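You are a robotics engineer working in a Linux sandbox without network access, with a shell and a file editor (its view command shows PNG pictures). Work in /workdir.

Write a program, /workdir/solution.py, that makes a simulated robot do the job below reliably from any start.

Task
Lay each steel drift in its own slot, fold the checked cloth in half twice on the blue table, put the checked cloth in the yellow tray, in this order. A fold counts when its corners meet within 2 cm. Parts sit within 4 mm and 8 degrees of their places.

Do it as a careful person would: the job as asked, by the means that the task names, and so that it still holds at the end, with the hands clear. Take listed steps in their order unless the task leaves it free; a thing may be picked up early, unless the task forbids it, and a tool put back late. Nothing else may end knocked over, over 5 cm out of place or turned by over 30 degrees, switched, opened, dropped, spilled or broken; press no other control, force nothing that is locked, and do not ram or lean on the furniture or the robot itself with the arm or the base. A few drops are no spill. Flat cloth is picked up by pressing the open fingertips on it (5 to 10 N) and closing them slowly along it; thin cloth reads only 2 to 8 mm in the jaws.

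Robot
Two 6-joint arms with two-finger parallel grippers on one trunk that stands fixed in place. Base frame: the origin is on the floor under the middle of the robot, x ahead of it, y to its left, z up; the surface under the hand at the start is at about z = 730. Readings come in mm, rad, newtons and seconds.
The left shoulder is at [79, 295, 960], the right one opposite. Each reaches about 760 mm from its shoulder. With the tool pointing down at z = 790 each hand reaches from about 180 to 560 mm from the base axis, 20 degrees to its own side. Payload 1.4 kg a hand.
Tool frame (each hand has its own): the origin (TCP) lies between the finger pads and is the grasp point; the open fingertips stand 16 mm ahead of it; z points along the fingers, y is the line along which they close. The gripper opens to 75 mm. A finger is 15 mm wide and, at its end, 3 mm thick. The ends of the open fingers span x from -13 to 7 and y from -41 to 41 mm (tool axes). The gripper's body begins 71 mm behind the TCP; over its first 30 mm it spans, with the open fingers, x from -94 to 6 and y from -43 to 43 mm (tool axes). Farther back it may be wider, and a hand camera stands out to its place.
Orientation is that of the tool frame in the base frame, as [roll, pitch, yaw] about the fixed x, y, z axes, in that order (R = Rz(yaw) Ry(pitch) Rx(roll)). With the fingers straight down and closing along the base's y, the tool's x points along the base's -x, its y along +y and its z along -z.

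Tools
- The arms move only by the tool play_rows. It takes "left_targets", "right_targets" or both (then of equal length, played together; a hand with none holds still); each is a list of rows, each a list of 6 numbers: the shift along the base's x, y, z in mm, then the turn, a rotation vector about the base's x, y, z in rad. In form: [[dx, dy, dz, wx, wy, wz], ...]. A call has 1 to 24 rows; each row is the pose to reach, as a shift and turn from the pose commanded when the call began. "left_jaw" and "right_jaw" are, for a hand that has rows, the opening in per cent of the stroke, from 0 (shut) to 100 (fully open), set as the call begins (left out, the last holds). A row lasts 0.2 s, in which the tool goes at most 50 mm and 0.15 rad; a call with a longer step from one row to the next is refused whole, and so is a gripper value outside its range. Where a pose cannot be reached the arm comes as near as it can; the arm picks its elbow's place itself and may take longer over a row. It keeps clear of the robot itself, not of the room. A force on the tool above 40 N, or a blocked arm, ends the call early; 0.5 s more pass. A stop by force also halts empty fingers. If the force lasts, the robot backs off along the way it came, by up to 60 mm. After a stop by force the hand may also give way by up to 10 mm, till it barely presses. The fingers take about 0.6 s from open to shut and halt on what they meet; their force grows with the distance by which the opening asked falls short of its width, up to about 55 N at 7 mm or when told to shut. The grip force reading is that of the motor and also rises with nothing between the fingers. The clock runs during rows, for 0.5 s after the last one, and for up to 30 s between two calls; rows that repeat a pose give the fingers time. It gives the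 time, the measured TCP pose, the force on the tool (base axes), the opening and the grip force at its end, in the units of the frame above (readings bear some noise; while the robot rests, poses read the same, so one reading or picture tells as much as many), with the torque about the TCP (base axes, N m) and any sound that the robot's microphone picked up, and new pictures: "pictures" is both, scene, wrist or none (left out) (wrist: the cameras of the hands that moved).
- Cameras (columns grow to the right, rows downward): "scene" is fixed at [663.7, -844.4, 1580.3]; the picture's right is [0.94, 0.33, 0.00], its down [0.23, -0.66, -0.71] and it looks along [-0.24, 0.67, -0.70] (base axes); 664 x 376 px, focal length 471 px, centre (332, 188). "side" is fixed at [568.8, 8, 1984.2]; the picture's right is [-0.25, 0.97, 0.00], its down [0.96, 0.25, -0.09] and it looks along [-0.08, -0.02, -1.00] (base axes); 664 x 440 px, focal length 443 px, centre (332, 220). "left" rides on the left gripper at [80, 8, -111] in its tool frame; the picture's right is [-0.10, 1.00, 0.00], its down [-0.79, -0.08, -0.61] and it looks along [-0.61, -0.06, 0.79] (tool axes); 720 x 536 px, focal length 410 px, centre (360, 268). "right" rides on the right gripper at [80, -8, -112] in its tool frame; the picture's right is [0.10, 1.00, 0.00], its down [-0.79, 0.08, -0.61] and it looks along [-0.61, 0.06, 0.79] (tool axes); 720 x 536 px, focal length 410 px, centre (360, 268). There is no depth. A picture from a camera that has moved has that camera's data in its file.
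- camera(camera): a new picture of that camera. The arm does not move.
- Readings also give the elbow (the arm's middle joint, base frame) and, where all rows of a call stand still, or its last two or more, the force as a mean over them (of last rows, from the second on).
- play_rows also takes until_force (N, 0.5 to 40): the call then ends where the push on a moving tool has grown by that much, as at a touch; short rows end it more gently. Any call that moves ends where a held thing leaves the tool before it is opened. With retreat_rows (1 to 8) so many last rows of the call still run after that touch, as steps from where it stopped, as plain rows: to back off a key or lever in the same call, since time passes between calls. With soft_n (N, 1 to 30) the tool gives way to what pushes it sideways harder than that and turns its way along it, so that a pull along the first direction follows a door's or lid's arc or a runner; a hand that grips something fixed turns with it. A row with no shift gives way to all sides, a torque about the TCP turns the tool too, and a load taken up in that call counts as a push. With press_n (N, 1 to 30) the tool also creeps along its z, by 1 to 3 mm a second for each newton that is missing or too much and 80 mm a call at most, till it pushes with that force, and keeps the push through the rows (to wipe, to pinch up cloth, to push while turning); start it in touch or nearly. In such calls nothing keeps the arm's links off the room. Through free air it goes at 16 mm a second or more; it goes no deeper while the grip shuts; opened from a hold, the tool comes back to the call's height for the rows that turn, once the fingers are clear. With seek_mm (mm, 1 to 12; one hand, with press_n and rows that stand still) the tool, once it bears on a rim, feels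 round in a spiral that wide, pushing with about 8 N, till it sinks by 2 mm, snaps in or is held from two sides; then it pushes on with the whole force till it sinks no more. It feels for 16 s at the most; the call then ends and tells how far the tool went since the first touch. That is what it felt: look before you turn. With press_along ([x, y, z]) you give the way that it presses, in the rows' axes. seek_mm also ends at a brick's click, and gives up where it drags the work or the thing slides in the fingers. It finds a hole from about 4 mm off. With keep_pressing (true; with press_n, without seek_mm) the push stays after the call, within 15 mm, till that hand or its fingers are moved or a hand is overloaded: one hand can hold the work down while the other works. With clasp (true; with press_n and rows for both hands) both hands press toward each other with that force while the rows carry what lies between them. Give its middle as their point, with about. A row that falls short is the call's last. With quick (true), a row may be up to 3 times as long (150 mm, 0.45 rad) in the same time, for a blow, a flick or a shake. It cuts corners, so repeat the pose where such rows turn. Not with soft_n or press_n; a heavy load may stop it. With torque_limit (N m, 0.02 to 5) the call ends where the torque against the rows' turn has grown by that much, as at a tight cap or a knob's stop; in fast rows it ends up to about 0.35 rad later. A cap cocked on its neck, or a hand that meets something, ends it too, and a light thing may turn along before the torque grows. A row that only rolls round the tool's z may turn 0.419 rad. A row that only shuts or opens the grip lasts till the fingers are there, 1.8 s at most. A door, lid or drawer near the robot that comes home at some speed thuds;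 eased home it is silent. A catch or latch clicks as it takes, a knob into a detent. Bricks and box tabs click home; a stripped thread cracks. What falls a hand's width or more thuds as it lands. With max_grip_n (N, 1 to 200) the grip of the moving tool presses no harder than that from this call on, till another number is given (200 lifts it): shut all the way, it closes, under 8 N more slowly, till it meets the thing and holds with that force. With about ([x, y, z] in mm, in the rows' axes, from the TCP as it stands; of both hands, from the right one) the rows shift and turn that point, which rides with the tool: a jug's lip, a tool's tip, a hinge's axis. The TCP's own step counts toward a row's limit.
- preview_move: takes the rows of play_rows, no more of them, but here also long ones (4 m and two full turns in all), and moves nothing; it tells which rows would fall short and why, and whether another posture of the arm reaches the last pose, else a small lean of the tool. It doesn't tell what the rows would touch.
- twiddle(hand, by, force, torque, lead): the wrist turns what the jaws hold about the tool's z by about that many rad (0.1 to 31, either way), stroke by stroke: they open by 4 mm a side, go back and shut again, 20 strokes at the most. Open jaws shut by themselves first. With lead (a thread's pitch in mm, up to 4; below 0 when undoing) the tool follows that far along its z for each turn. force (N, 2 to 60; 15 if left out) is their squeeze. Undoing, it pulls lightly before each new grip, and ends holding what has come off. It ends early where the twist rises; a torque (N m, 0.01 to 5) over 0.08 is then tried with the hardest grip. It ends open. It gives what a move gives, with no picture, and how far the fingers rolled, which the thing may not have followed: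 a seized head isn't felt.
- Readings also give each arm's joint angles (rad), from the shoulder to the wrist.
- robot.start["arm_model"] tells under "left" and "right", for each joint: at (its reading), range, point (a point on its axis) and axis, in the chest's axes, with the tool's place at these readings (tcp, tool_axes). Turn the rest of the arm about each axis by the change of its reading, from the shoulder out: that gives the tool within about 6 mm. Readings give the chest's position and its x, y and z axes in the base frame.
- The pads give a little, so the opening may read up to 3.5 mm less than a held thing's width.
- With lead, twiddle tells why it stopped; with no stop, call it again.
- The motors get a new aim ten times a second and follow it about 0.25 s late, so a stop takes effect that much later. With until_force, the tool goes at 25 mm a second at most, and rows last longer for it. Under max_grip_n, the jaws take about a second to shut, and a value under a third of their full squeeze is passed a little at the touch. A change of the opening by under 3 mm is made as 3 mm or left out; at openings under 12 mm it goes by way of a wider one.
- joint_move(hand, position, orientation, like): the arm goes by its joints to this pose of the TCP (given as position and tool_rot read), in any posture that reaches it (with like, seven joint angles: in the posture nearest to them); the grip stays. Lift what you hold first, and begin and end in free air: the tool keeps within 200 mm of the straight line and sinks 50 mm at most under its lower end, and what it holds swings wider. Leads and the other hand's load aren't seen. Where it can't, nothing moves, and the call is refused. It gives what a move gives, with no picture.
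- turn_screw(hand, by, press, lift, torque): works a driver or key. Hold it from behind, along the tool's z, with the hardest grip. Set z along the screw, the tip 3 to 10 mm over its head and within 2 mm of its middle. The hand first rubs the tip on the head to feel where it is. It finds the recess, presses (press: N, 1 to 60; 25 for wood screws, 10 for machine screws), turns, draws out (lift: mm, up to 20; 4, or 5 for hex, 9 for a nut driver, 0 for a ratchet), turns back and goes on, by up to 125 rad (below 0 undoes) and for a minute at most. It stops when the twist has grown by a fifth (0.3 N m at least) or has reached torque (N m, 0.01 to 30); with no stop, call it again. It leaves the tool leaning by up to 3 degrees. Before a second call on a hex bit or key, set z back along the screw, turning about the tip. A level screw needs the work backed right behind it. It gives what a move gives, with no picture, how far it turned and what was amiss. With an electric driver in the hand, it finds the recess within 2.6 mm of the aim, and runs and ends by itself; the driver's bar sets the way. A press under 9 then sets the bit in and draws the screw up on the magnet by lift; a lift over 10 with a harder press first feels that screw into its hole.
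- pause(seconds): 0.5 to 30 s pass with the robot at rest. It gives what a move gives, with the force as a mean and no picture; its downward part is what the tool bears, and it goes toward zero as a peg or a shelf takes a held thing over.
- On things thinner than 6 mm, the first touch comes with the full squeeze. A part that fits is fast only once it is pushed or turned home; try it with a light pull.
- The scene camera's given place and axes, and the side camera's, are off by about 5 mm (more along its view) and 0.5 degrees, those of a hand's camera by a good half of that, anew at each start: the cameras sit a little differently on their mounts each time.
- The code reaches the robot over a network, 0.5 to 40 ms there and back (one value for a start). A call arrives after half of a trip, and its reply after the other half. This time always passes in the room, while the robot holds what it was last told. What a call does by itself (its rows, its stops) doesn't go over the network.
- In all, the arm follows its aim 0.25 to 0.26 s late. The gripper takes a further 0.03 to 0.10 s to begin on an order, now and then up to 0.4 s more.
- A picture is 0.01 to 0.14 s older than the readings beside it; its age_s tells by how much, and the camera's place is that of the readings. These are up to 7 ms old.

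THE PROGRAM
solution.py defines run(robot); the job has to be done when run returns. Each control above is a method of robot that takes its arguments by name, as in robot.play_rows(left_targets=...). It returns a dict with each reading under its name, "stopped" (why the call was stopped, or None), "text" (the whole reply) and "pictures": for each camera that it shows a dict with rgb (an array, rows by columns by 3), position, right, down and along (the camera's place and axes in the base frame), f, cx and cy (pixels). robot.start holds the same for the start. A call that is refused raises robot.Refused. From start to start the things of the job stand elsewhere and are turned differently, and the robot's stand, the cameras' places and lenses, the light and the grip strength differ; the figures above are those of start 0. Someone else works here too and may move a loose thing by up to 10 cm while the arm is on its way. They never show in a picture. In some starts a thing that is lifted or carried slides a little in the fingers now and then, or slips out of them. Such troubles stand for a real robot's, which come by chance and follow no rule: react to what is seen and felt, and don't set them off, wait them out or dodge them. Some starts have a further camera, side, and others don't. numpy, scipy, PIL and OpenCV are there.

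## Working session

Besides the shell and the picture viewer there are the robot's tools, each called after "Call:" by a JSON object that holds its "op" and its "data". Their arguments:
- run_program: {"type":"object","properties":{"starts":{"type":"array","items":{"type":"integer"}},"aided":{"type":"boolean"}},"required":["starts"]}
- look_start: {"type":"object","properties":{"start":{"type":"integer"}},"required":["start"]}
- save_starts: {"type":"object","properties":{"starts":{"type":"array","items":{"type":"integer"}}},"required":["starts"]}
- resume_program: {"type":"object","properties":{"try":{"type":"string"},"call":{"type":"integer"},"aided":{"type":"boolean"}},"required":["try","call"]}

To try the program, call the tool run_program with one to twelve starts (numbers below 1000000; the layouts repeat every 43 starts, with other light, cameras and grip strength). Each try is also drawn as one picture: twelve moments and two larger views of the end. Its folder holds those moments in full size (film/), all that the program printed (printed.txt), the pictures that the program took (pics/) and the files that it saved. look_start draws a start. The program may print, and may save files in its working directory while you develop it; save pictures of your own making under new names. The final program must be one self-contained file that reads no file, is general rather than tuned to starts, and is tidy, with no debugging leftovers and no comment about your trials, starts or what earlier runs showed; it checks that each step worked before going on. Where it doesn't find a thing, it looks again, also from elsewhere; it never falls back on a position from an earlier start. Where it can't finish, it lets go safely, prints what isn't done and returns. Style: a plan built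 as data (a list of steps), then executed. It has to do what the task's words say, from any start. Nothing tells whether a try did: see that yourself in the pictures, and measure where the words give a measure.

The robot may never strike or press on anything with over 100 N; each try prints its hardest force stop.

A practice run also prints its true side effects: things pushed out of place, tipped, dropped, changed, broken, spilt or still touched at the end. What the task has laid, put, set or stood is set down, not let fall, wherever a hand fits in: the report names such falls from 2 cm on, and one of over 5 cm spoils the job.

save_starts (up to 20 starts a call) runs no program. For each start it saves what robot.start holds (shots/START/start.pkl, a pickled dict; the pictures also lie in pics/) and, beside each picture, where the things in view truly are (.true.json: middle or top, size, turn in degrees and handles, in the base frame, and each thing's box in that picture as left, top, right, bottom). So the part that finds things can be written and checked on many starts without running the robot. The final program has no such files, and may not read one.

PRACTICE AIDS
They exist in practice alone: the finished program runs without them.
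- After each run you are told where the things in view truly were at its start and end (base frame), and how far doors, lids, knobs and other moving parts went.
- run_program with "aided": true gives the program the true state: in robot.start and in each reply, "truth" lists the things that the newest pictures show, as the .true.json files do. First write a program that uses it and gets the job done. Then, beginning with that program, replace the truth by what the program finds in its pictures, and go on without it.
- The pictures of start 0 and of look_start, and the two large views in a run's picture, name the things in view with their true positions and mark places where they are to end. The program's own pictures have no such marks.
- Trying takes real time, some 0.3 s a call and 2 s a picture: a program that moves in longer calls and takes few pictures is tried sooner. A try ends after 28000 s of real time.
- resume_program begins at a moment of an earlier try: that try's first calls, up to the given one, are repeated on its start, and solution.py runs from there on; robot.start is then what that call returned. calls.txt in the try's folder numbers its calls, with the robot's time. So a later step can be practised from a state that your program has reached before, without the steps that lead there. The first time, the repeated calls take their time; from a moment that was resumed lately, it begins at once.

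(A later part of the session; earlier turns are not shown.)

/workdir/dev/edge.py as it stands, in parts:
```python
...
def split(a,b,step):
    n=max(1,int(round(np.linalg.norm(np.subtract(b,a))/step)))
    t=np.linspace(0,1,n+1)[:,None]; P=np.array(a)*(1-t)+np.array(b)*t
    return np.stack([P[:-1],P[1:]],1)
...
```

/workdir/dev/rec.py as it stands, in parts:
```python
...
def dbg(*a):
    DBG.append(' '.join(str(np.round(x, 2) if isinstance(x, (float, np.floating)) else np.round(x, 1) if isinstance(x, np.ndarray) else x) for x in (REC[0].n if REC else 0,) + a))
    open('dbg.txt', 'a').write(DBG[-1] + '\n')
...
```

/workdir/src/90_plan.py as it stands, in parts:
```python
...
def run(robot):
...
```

View /workdir/dev/m1.png

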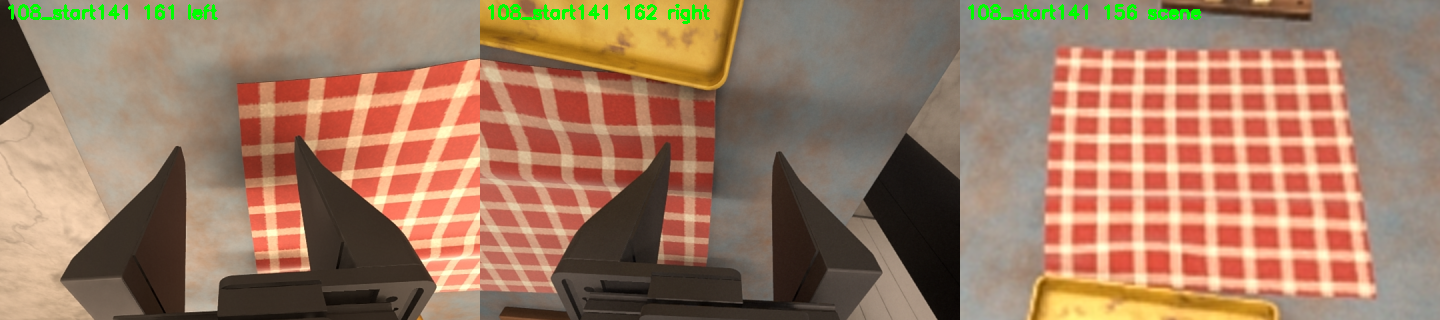

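```bash
cd /workdir && cat > dev/t91.py <<'E'
import glob,re,numpy as np
rows=[]
for d in sorted(glob.glob('runs/10[01348]_*')):
    L=open(d+'/dbg.txt').read().split('\n'); run=int(d[5:8])
    f=[i for i,l in enumerate(L) if ' T fold2' in l]
    if not f: continue
    f=f[0]; s=max(i for i in range(f) if ' T scoop' in L[i]); v=[float(x) for x in re.findall(r'-?[\d.]+',L[s].split('scoop')[1])]
    tl,tr,jl,jr=v[:4]
    if jr<5.3: continue
    b=[l for l in L[s:f] if ' bottom ' in l][-1]; drag=float(re.findall(r'-?[\d.]+',b.split('bottom')[1])[0])
    P=lambda tag:np.array([[float(x) for x in w.split(',')] for w in [l for l in L[s:f] if f' t {tag} ' in l][-1].split()[3:7]])
    c=np.array([[float(x) for x in w.split(',')] for w in L[f].split()[3:6]])
    yaw=float([l for l in L[f:] if ' cloth [' in l][0].split(']')[1].split()[0]); u=np.array([np.cos(yaw),np.sin(yaw)]); w=np.array([-u[1],u[0]])
    spare=2 if run>=104 else -3
    sp,la,pi,op=[P(t) for t in('spread','landed','pinned','opened')]
    r=[run,int(d.split('start')[1]),spare,tr,jl,jr,drag,(la[3]-sp[3])[:2]@u,(pi[2]-pi[3])[:2]@u,(op[2]-op[3])[:2]@u,c[1,:2]@u,c[2,:2]@u,c[1,:2]@w,c[2,:2]@w,c[0,:2]@u,c[0,:2]@w]
    rows.append(r); print(*[f'{x:5.1f}' if isinstance(x,float) else f'{x:4d}' for x in r])
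R=np.array(rows); print('run start spare taken jl jr seen_drag true_drag pinned opened c1 c2 c1side c2side c0')
for name,y in(('c1',R[:,10]),('c2',R[:,11])):
    m=R[:,0]>=101
    A=np.c_[np.ones(len(R)),R[:,2],R[:,3]-45,R[:,4]>5.2,R[:,6]][m]; k=np.linalg.lstsq(A,y[m],rcond=None)[0]; print(name,k.round(2),'sd',(y[m]-A@k).std().round(1),'raw',y[R[:,0]>=104].mean().round(1),y[R[:,0]>=104].std().round(1))
E
python3 dev/t91.py
```

```text
 100   15   -3  49.0   3.6   6.2   2.3  -8.4 -36.8  -9.7   8.5   3.4  16.8  12.9   2.1   2.9
 100   19   -3  50.0   3.9   6.9  -1.0  -5.0 -38.3 -27.7   4.5  -2.3   6.2   3.6   2.6   2.5
 100   23   -3  46.0   4.1   6.4   1.5  -0.7 -41.5 -25.8  -0.1  -5.5   3.2   2.6  -0.4   2.2
 100   28   -3  47.0   3.8   7.0   0.7  -2.4 -40.5 -18.0   5.1  -0.5  -0.3  -1.9   1.5   5.8
 100   34   -3  44.0   3.5   6.2  -0.4  -4.6 -33.6  -5.5  10.2   2.5  -0.2  -2.6   1.8   3.7
 100   35   -3  45.0   3.8   5.8  -0.0  -6.5 -35.2   1.2  11.3   3.2   3.0   0.1   2.1   3.6
 101   17   -3  49.0   3.6   6.7  -4.3  -7.6 -35.3  -6.7   7.8   1.3  -2.0  -5.2   1.3   1.9
 101    2   -3  48.0   4.3   6.5  -7.2  -3.4 -30.1   6.0  18.7   8.9   7.8   2.4   2.0   1.1
 101   23   -3  47.0   3.8   6.7  -1.1  -2.2 -40.5  -5.7   7.5   1.9   3.9   2.6   2.8   5.4
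 101   34   -3  46.0   3.8   5.4  -1.5  -5.8 -35.6  -3.4   8.7  -1.7  -2.1  -6.8   2.9   3.4
 103   10   -3  42.0   6.1   6.7  -3.4  -6.1 -34.0   3.5  14.3  11.5   0.6   1.7   2.4   3.3
 103   18   -3  43.0   3.7   7.0  -3.5  -6.1 -32.5 -33.1  17.1   7.5  -1.2  -3.5   2.5   2.6
 103    5   -3  44.0   4.1   7.6   1.7   1.6 -41.3 -40.7   5.1   0.4   2.4   4.1   2.6   4.4
 104   44    2  45.0   3.8   6.3  -4.0 -10.3 -34.1 -12.2  11.4   6.7   0.9  -2.3   3.1   5.5
 104   46    2  46.0   4.2   7.8  -0.2  -2.5 -41.7 -43.8   3.9  -3.4  -1.4  -3.6   1.3   2.9
 104   47    2  44.0   4.2   6.5   2.8  -1.9 -41.5  -4.1   4.6  -1.9   2.0   0.5   1.7   2.7
 104   50    2  45.0   3.5   7.0  -3.0  -7.7 -37.0  -3.4   9.2   4.8   0.5  -1.8  -0.7   2.1
 104   52    2  45.0   3.7   5.5  -3.6  -8.6 -35.5  -0.3  10.0   2.7  -0.3  -2.4   1.4   2.8
 104   56    2  48.0   6.5   6.1  -1.5  -0.9 -45.5  -9.8   1.6  -4.1  -1.6  -2.9   3.5   4.1
 104   64    2  45.0   3.6   6.2  -3.0  -7.8 -38.6   1.9  10.3   2.7   1.8  -2.3   1.4   2.9
 104   70    2  45.0   3.3   6.7  -3.5  -7.0 -36.6   0.4   7.9   3.4  -1.4  -3.7   3.2   6.5
 104   87    2  45.0   5.8   6.8  -1.4  -2.4 -43.4  -1.5   5.3  -0.5   0.7  -1.9   2.2   4.6
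 104   89    2  46.0   4.0   6.0  -2.9  -2.4 -44.4  -2.2   4.1  -0.3  -0.1  -1.0   3.2   4.3
 104   90    2  44.0   6.1   6.8  -2.3  -2.3 -41.0  -0.6   7.7  -0.6  -2.5  -2.9   2.1   5.7
 104   93    2  45.0   5.3   6.2   1.2  -0.1 -44.3  -3.2   1.9  -1.9  -0.7   0.7   2.3   3.4
 108  144    2  45.0   3.9   6.6   4.7  -5.1 -41.4  -4.7   5.4   0.3   9.3   9.1   2.5   3.7
 108  146    2  46.0   5.0   6.4  -2.1  -7.3 -37.6  -1.3   9.9   4.6   8.1   7.2   4.2   5.2
 108  152    2  43.0   4.2   7.0  -4.1  -6.4 -38.1  -1.1   7.5   3.2   4.1   1.6   1.4   2.9
 108  161    2  47.0   6.3   6.3   3.1   0.4 -46.9 -10.3   0.5  -8.6   7.1   2.9   2.8   3.5
 108  162    2  46.0   4.0   6.0  -6.0  -3.2 -43.8  -2.3   4.1  -0.8  -0.1  -2.9   2.1   3.6
 108  166    2  45.0   4.2   5.5  -1.1   6.4 -42.0   3.6  12.4   5.4   2.0   3.4   1.3   3.8
run start spare taken jl jr seen_drag true_drag pinned opened c1 c2 c1side c2side c0
c1 [ 7.64 -0.75 -0.93 -1.97 -0.81] sd 2.8 raw 6.5 3.5
c2 [ 1.3  -0.54 -1.26 -1.75 -0.85] sd 2.6 raw 0.7 3.8
```

```bash
cd /workdir && cat > dev/t92.py <<'E'
import glob,re,numpy as np
rows=[]
for d in sorted(glob.glob('runs/10[0-8]_*')):
    try: L=open(d+'/dbg.txt').read().split('\n')
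    except: continue
    f=[i for i,l in enumerate(L) if ' T fold1' in l]
    if not f: continue
    f=f[0]; s=[i for i in range(f) if ' T scoop' in L[i]]
    if not s: continue
    v=[float(x) for x in re.findall(r'-?[\d.]+',L[s[-1]].split('scoop')[1])]; w=[float(x) for x in re.findall(r'-?\d+',L[f].split('fold1')[1])]
    rows.append(v[:2]+w[:6])
R=np.array(rows); print(len(R),R.mean(0).round(1),R.std(0).round(1))
for t,y in((0,2),(1,5)): k=np.polyfit(R[:,t]-45,R[:,y],1); print(k.round(2),(R[:,y]-np.polyval(k,R[:,t]-45)).std().round(1))
E
python3 dev/t92.py; cat src/55_drifts.py
```

```text
50 [45.8 44.9 -5.4  2.8  2.6 -0.2  4.5  5.4] [1.3 1.3 1.9 1.3 2.1 1.2 1.5 1.2]
[-0.34 -5.16] 1.8
[-0.23 -0.24] 1.2


# ---------------------------------------------------------------- handling the drifts

NEAR_FOCUS, MID_FOCUS, FAR_FOCUS = np.array([[-24.0, 0, 94], [-40, 0, 150], [-45, 0, 220]])
CARRY = TABLE + 42


def dip_of(drift):
    """The slope at which a drift goes into its slot."""
    return 0.01 + 15 / drift.length


def spine(drift, pose, count=7):
    return pose(np.linspace(-0.5, 0.5, count)[:, None] * [drift.length, 0, 0])


def aligned(hand, held, centre, axis):
    """The hand pose nearest to this one that puts the held drift's middle at centre, along the line axis."""
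    now = (hand * held).R[:, 0]
    turn = np.cross(now, axis * np.sign(now @ axis))
    R = rot(unit(turn) * np.arcsin(norm(turn))) @ hand.R
    return Pose(centre - R @ held.p, R)


class Workbench:
    """The board and the drifts, worked by the left hand."""

    def __init__(self, rig):
        self.rig, self.arm = rig, rig.left
        self.loose, self.laid = {}, []
        self.board = self.cloth = None

    def find_board(self):
        for focus in (MID_FOCUS, FAR_FOCUS, NEAR_FOCUS):
            self.rig.park(*self.rig.arms)
            scene = self.rig.scene()
            self.cloth = cv2.dilate(cloth_mask(self.rig.table, scene).astype(np.uint8), disk(5)) > 0
            board = spot_board(self.rig.table, scene)[1]
            view = self.rig.look_at(self.arm, board.p, focus)
            if view:
                camera, _, contrast = fit_board(view, board, [6, 6, 0.5, 0.001, 0.001, 0.03])
                if contrast > 0.55:
                    board = view.pose * camera.inv() * board
                    self.board = flat_pose(at(board.p, SLOT_FLOOR), board.yaw)
                    return
        raise Trouble("the board with the slots is not to be seen")

    def slot(self, drift):
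        return self.board * flat_pose([0, drift.slot, HEX_FLAT], 0)

    def without_laid(self, view):
        view = copy.copy(view)
        view.hidden = view.hidden.copy()
        for drift in self.laid:
            cover(view, drift, self.slot(drift), view.hidden)
        return view

    def without_board(self, view, solids):
        view = self.without_laid(view)
        for solid in view.project(self.board(solids)):
            fill(view.hidden, solid)
        view.hidden = cv2.dilate(view.hidden, disk(1))
        return view

    def steel(self, view, seen):
        """Whether this is grey steel, rather than an empty slot that feigns a drift's outline."""
        board = self.board([[x, y, 0] for x in (-60, -10, 0, 10, 60) for y in range(-108, 109, 4)])
        body = seen.pose([[x, 0, 3] for x in np.linspace(5, seen.drift.length - 30, 25) - seen.drift.length / 2])
        wood, metal = (sample(warmth(view.log), view.project(points))[view.shows(points)] for points in (board, body))
        return len(wood) < 30 or len(metal) < 5 or np.percentile(wood, 70) - np.median(metal) > 0.22

    def recognise(self, view, bar, length):
        seen = identify(self.without_laid(view), bar, length, [drift for drift in DRIFTS if drift not in self.laid])
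        return seen if seen and (bar.p[2] < SLOT_FLOOR or self.steel(view, seen)) else None

    def slot_in(self, view, drift, pose, spread):
        """The slot of a drift that is at this pose, where the picture shows it; None if it does not."""
        hidden = cv2.dilate(cover(view, drift, pose, self.without_laid(view).hidden), disk(2))
        camera, _, contrast = fit_board(view, self.board, np.repeat([2.5, 0.008], 3) * spread, hidden)
        return view.pose * camera.inv() * self.slot(drift) if contrast > 0.55 else None

    def survey(self, effort):
        """Look over the left part of the table for loose drifts; with more effort from elsewhere and farther round."""
        rig, table = self.rig, self.rig.table
        corner = np.array([table.near_corner[0], table.far_corner[1]])
        spots = [corner + spot for spot in ((200, -170), (60, -160), (60, -320), (200, -330))]
        spots += [self.board.p[:2] + [0, y] for y in (-70, 70)] * (effort > 0)
        spots += [corner + (x, -480) for x in (220, 80)] * (effort > 1)
        yaws = np.roll([0.0, -0.6, 0.6], -effort)
        views = [rig.look_at(self.arm, at(spot, TABLE), MID_FOCUS if effort % 2 else FAR_FOCUS, yaws) for spot in spots]
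        views = [self.without_laid(view) for view in views if view]
        top = table.holds(PLAN_VIEW, -25) & (PLAN_VIEW[..., :2] < table.far_corner - 18).all(2)
        on_board = (abs(self.board.inv()(PLAN_VIEW)[..., :2]) < BOARD_SIZE / 2 + 25).all(2)
        box = [[[x, y, z] for x in (-87, 87) for y in (-117, 117) for z in (-16, 1)]]
        self.loose = {}
        for allowed, z, solids in ((top & ~self.cloth, TABLE, box), (on_board, SLOT_FLOOR + 4, BRACKET_BLOCKS),
                                   (self.cloth & (effort > 0), TABLE + 1, box)):
            for bar, length in spot_bars([self.without_board(view, solids) for view in views], allowed, z + HEX_FLAT):
                if len(self.loose) + len(self.laid) == len(DRIFTS) and all(
                        seen.evidence > seen.drift.length for seen in self.loose.values()):
                    return
                around = bar([[x, y, 0] for x in np.linspace(-length / 2 - 12, length / 2 + 12, 5) for y in (-9, 9)])
                view = max(views, key=lambda view: view.shows(around).sum() - norm(view.pose.p - bar.p) / 100)
                self.note(self.recognise(view, bar, length))

    def note(self, seen):
        if seen and seen.evidence > getattr(self.loose.get(seen.drift), "evidence", 0):
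            self.loose[seen.drift] = seen

    def find(self, drift):
        """The drift as a close look shows it just now."""
        for effort in range(-1, 4):
            if effort >= 0:
                self.survey(effort)
                dbg('survey', effort, [(d.name, round(s.evidence / d.length, 1)) for d, s in self.loose.items()])
            if drift in self.loose:
                pose = self.loose.pop(drift).pose
                yaws = sorted(wrap(pose.yaw + np.array([0, np.pi])), key=abs)
                view = self.rig.look_at(self.arm, pose.p, NEAR_FOCUS,
                                        [yaw + turn for turn in (0, -0.4, 0.4, 1.2, -1.2) for yaw in yaws])
                seen = view and self.recognise(view, flat_pose(pose.p, pose.yaw), drift.length)
                dbg('hover', drift.name, seen and (seen.drift.name, round(seen.contrast, 2), round(seen.evidence / seen.drift.length, 1)))
                if seen and seen.drift is drift:
                    return seen
                self.note(seen)
        raise Trouble(f"the {drift.name} drift is not to be found")

    def slot_tilts(self, drift):
        """Tilts at which the hand may take this drift so as to reach its slot."""
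        slot = self.slot(drift)
        return [tilt - dip_of(drift) for tilt in np.arange(0.35, 0.82, 0.05) if self.rig.reaches(
            self.arm, tips_at(slot.p + [6, 0, 20], wrap(slot.yaw, np.pi), tilt), bend=0.75)][:4]

    def grasp(self, pose, tilts, skews=(0.0,)):
        """A hand pose that takes a drift lying at this pose, by choice with its butt toward the camera."""
        point = pose([-5, 0, 0])
        for skew in skews:
            for yaw in pose.yaw + skew + np.array([0, np.pi]):
                for tilt in tilts:
                    hand = tips_at(at(point, max(point[2] - HEX_FLAT, TABLE) + 6 * abs(np.sin(tilt))), yaw, tilt)
                    if self.rig.reaches(self.arm, hand, hand.shifted(UP * 45)):
                        return hand
        return None

    def room(self, hand):
        """The gap that the lowered fingers leave to the board and to the other drifts."""
        tips = hand([[x, y, TIP[2]] for x in (-12, 0, 12) for y in (-26, -20, 20, 26)])
        gaps = [norm((spine(drift, seen.pose, 25)[:, None] - tips)[..., :2]).min() - HEX_CORNER
                for drift, seen in self.loose.items()]
        if tips[:, 2].min() < SLOT_FLOOR - 3:
            gaps.append((abs(self.board.inv()(tips)[:, :2]) - BOARD_SIZE / 2).max(1).min())
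        return min(gaps + [2.5])

    def holds(self):
        return 9 < self.arm.opening < 24

    def pick(self, seen, hand):
        """Take the drift and lift it. Returns its pose in the hand, or None."""
        rig, arm, across = self.rig, self.arm, hand.R[:, 1]
        aside = max(np.arange(-15, 16), key=lambda aside: self.room(hand.shifted(across * aside)) - 0.2 * abs(aside))
        hand = hand.shifted(across * aside)
        dbg('aside', aside)
        rig.travel(arm, hand.shifted(UP * 45), hand.shifted(UP * 22), jaw=40, hold=1)
        rig.settle({arm: hand.shifted(UP * 22)}, 1.5, 2)
        rig.move({arm: [hand.shifted(UP * 5)]}, pace=8)
        rig.press({arm: hand}, -1.5 * UP)
        for side in np.array([1, -1]) * (np.sign(aside) or 1):
            if arm.pose.p[2] > hand.p[2] + 6:
                rig.press({arm: hand}, across * side * 5 - UP * 2)
                rig.press({arm: Pose(at(arm.pose.p, hand.p[2]), hand.R)}, -2.5 * UP)
        if arm.pose.p[2] > hand.p[2] + 6:
            return None
        rig.stay([arm], 5, jaw=0, max_grip_n=200)
        if not self.holds():
            return None
        held = arm.pose.inv() * seen.pose
        held = aligned(held, flat_pose([0, 0, 0], 0), held.p * [1, 0, 1], unit(held.R[:, 0] * [1, 0, 1]))
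        arm.load = 0.018 * (seen.drift.length - 26)
        hand = Pose(at(arm.pose.p, hand.p[2]), hand.R)
        rig.move({arm: [hand.shifted(UP * max(CARRY + HEX_FLAT - seen.pose.p[2], 22))]}, pace=15)
        return held if self.holds() else None

    def let_go(self):
        arm = self.arm
        arm.load = 0.0
        self.rig.play({arm: [arm.read] * 2})
        self.rig.stay([arm], 4, jaw=max(30, arm.opening + 8))
        self.rig.move({arm: [arm.pose.shifted(UP * np.clip(TABLE + 75 - arm.pose.p[2], 10, 50))]}, pace=12)

    def set_down(self, pose):
        """Carry what is held to where the hand has this pose, and stand it on the table."""
        self.rig.travel(self.arm, pose.shifted(UP * (CARRY - TABLE)), pace=25)
        if self.holds():
            self.rig.move({self.arm: [pose.shifted(UP * 5)]}, pace=8)
            self.rig.press({self.arm: pose}, -1.5 * UP)

    def turn_round(self, seen):
        """Move a drift that lies awkwardly to a free place where it can be taken for its slot."""
        drift, table = seen.drift, self.rig.table
        hand = self.grasp(seen.pose, (0.2, 0.1, 0.3, 0.0, 0.4, -0.1, 0.5, 0.6, -0.2, -0.3), (0, 0.2, -0.2, 0.45, -0.45))
        if hand is None:
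            raise Trouble(f"the {drift.name} drift is out of reach")
        others = np.vstack([spine(other, s.pose) for other, s in self.loose.items()]
                           + [PLAN_VIEW[self.cloth][::20], self.board(BRACKET_BLOCKS[:, 0])])
        places = [flat_pose([table.near_corner[0] + x, table.far_corner[1] - y, TABLE + HEX_FLAT], yaw)
                  for x in (90, 130, 170) for y in range(130, 380, 40) for yaw in (0, -0.7, 0.7, -1.4, 1.4)]
        tilts = self.slot_tilts(drift)
        for place in sorted(places, key=lambda place: -min(norm(spine(drift, place)[:, None] - others).min(), 70)):
            turn = place.yaw - heading(-hand.R[:, 0])
            lying = flat_pose(place.p, seen.pose.yaw + turn)
            goal = lying * flat_pose(seen.pose.p, seen.pose.yaw).inv() * hand
            if self.rig.reaches(self.arm, goal, goal.shifted(UP * 45)) and self.grasp(lying, tilts):
                if self.pick(seen, hand):
                    self.set_down(goal)
                    self.loose[drift] = seen._replace(pose=lying)
                return self.let_go()
        raise Trouble(f"there is no room to turn the {drift.name} drift")

    def insert(self, drift, held):
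        """Carry the held drift to its slot, dip its near end in and draw it to the slot's end."""
        rig, arm, slot = self.rig, self.arm, self.slot(drift)
        hand = flat_pose([0, 0, 0], wrap(slot.yaw, np.pi) - heading(-arm.pose.R[:, 0])) * arm.pose
        ahead, dip = np.sign(slot.R[0, 0]), dip_of(drift)

        def goal(along, lift):
            sloped = aligned(hand, held, slot([ahead * along, 0, 0]), slot.R @ [ahead * np.cos(dip), 0, np.sin(dip)])
            tip = (sloped * held)([drift.length / 2, 0, 0])[2] - drift.pin
            lowest = min((sloped * held)(drift_corners(drift))[..., 2].min(), tip)
            return sloped.shifted(UP * (slot.p[2] - HEX_FLAT + lift - lowest))

        above = goal(6, CARRY - SLOT_FLOOR - 3)
        if not rig.reaches(arm, above, goal(5, 0), bend=0.4):
            return False
        rig.travel(arm, above, pace=25, hold=2)
        for spread in (1, 2, 3):
            if not self.holds():
                return False
            view = rig.snap(arm)
            seen = max((fit_drift(view, drift, arm.pose * held * Pose([0, 0, 0], rot([roll, 0, 0])),
                                  [3, 0.5, 1.5, 0.1, 0.04, 0.01], spread) for roll in (0, np.pi / 6)),
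                       key=lambda sighting: sighting.evidence)
            found = self.slot_in(view, drift, seen.pose, spread)
            dbg('ins', drift.name, seen.contrast, bool(found), (arm.pose * held).step_to(seen.pose) * DEG)
            slot = found or slot
            if found and seen.contrast > 0.42:
                held = arm.pose.inv() * seen.pose
                break
        if not rig.reaches(arm, goal(5, 10), goal(5, 0), bend=0.35):
            return False
        rig.move({arm: [goal(5, 10), goal(5, 0)]}, pace=5, hold=1)
        for along, pull, weight in ((4, 0, 2), (-1.4, 4, 1.5), (-1.4, 5, 0.5)):
            if self.holds():
                rig.press({arm: goal(along, 0)}, slot.R @ [-ahead * pull, 0, -weight], rows=3)
        return True

    def seated(self, drift):
        """Whether a look at its slot shows the drift lying flat in it."""
        if drift in self.laid:
            self.laid.remove(drift)
        for yaws in ((0, -0.4, 0.4), (0.5, -0.5, 0)):
            view = self.rig.look_at(self.arm, self.slot(drift).p, NEAR_FOCUS, yaws)
            slot = view and self.slot_in(view, drift, self.slot(drift), 1.5)
            if not slot:
                continue
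            fits = [fit_drift(view, drift, slot * flat_pose([0, 0, 0], turn) * pose,
                              [3.5 if pose.p.any() else 1.5, 1, 0.02, 0.002, 0.0002, 0.015], above=slot.p[2] - 1)
                    for pose in resting_poses(drift) for turn in (0, np.pi)]
            flat, best = (max(some, key=lambda sighting: sighting.contrast) for some in (fits[:2], fits))
            dbg('seated', drift.name, flat.contrast, best.contrast, slot.inv()(flat.pose.p))
            if not self.steel(view, best):
                return False
            if flat.contrast > max(0.55, best.contrast - 0.03) and norm(flat.pose.p - slot.p) < 3.2:
                self.laid.append(drift)
                return True
        if slot and best.contrast > 0.5:
            self.loose[drift] = best
        return False

    def attempt(self, drift, insist):
        """One try at getting a drift into its slot. Unless told to insist, one that lies awkwardly is left."""
        seen = self.find(drift)
        hand = self.grasp(seen.pose, self.slot_tilts(drift))
        if hand is None and not insist:
            self.loose[drift] = seen
            return True
        if hand is None:
            self.turn_round(seen)
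            return False
        held = self.pick(seen, hand)
        dbg('picked', bool(held), self.arm.opening)
        inserted = held and self.insert(drift, held)
        if held and not inserted and self.holds():
            self.set_down(hand)
        self.let_go()
        return bool(inserted) and self.seated(drift)

    def lay(self, drift, insist):
        if drift in self.laid and self.seated(drift):
            return
        trouble = Trouble(f"the {drift.name} drift will not go into its slot")
        for _ in range(8 if insist else 2):
            try:
                if self.attempt(drift, insist):
                    return
            except Trouble as error:
                trouble = error
                dbg('trouble', error)
                self.rig.put_down(self.arm)
        if insist:
            raise trouble
```

```bash
cd /workdir && python3 - <<'E'
import glob,cv2,numpy as np
def sheet(run,idx,n=5,s=(360,268)):
    f=sorted(glob.glob(f'runs/{run}/pics/*_left.png')); print(run,len(f),[x.split('/')[-1][:3] for x in f])
    ims=[]
    for i in idx:
        im=cv2.resize(cv2.imread(f[i]),s,interpolation=cv2.INTER_AREA); cv2.putText(im,run[-3:]+' '+f[i].split('/')[-1][:3],(5,18),0,0.6,(0,255,0),2); ims.append(im)
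    return [np.hstack(ims[i:i+n]) for i in range(0,len(ims),n)]
cv2.imwrite('dev/m1.png',np.vstack(sheet('107_start146',range(-10,0))+sheet('107_start162',range(-10,0))))
E
tail -32 runs/107_start162/calls.txt | awk '{printf "%s:%s ",$1,$2}'
```

```text
107_start146 82 ['000', '004', '007', '009', '012', '014', '032', '035', '037', '040', '042', '045', '057', '068', '071', '082', '083', '085', '095', '098', '100', '102', '105', '107', '110', '112', '114', '117', '119', '121', '124', '136', '138', '140', '143', '145', '148', '159', '169', '171', '179', '189', '191', '201', '211', '213', '215', '225', '227', '229', '231', '234', '246', '248', '250', '252', '254', '266', '268', '270', '273', '275', '287', '289', '291', '293', '295', '305', '307', '309', '311', '313', '323', '325', '327', '329', '331', '346', '348', '350', '352', '355']
107_start162 70 ['000', '004', '006', '009', '012', '014', '032', '035', '037', '040', '042', '046', '063', '066', '068', '071', '074', '087', '088', '089', '099', '102', '104', '114', '124', '126', '135', '145', '147', '155', '165', '167', '178', '187', '190', '199', '202', '204', '206', '208', '222', '225', '227', '229', '231', '243', '245', '248', '250', '252', '265', '267', '269', '271', '274', '285', '287', '290', '292', '294', '309', '311', '313', '315', '318', '329', '331', '333', '335', '338']
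276:476.3 277:478.6 278:479.5 279:480.5 280:481.6 281:483.2 282:484.9 283:485.8 284:487.6 285:489.1 286:491.9 287:492.6 288:494.7 289:495.4 290:497.6 291:498.3 292:500.4 293:501.1 294:508.9 295:509.7 296:511.4 297:512.6 298:514.1 299:515.6 300:517.2 301:518.7 302:520.3 303:521.2 304:522.7 305:524.3 306:527.4 307:528.1 
```

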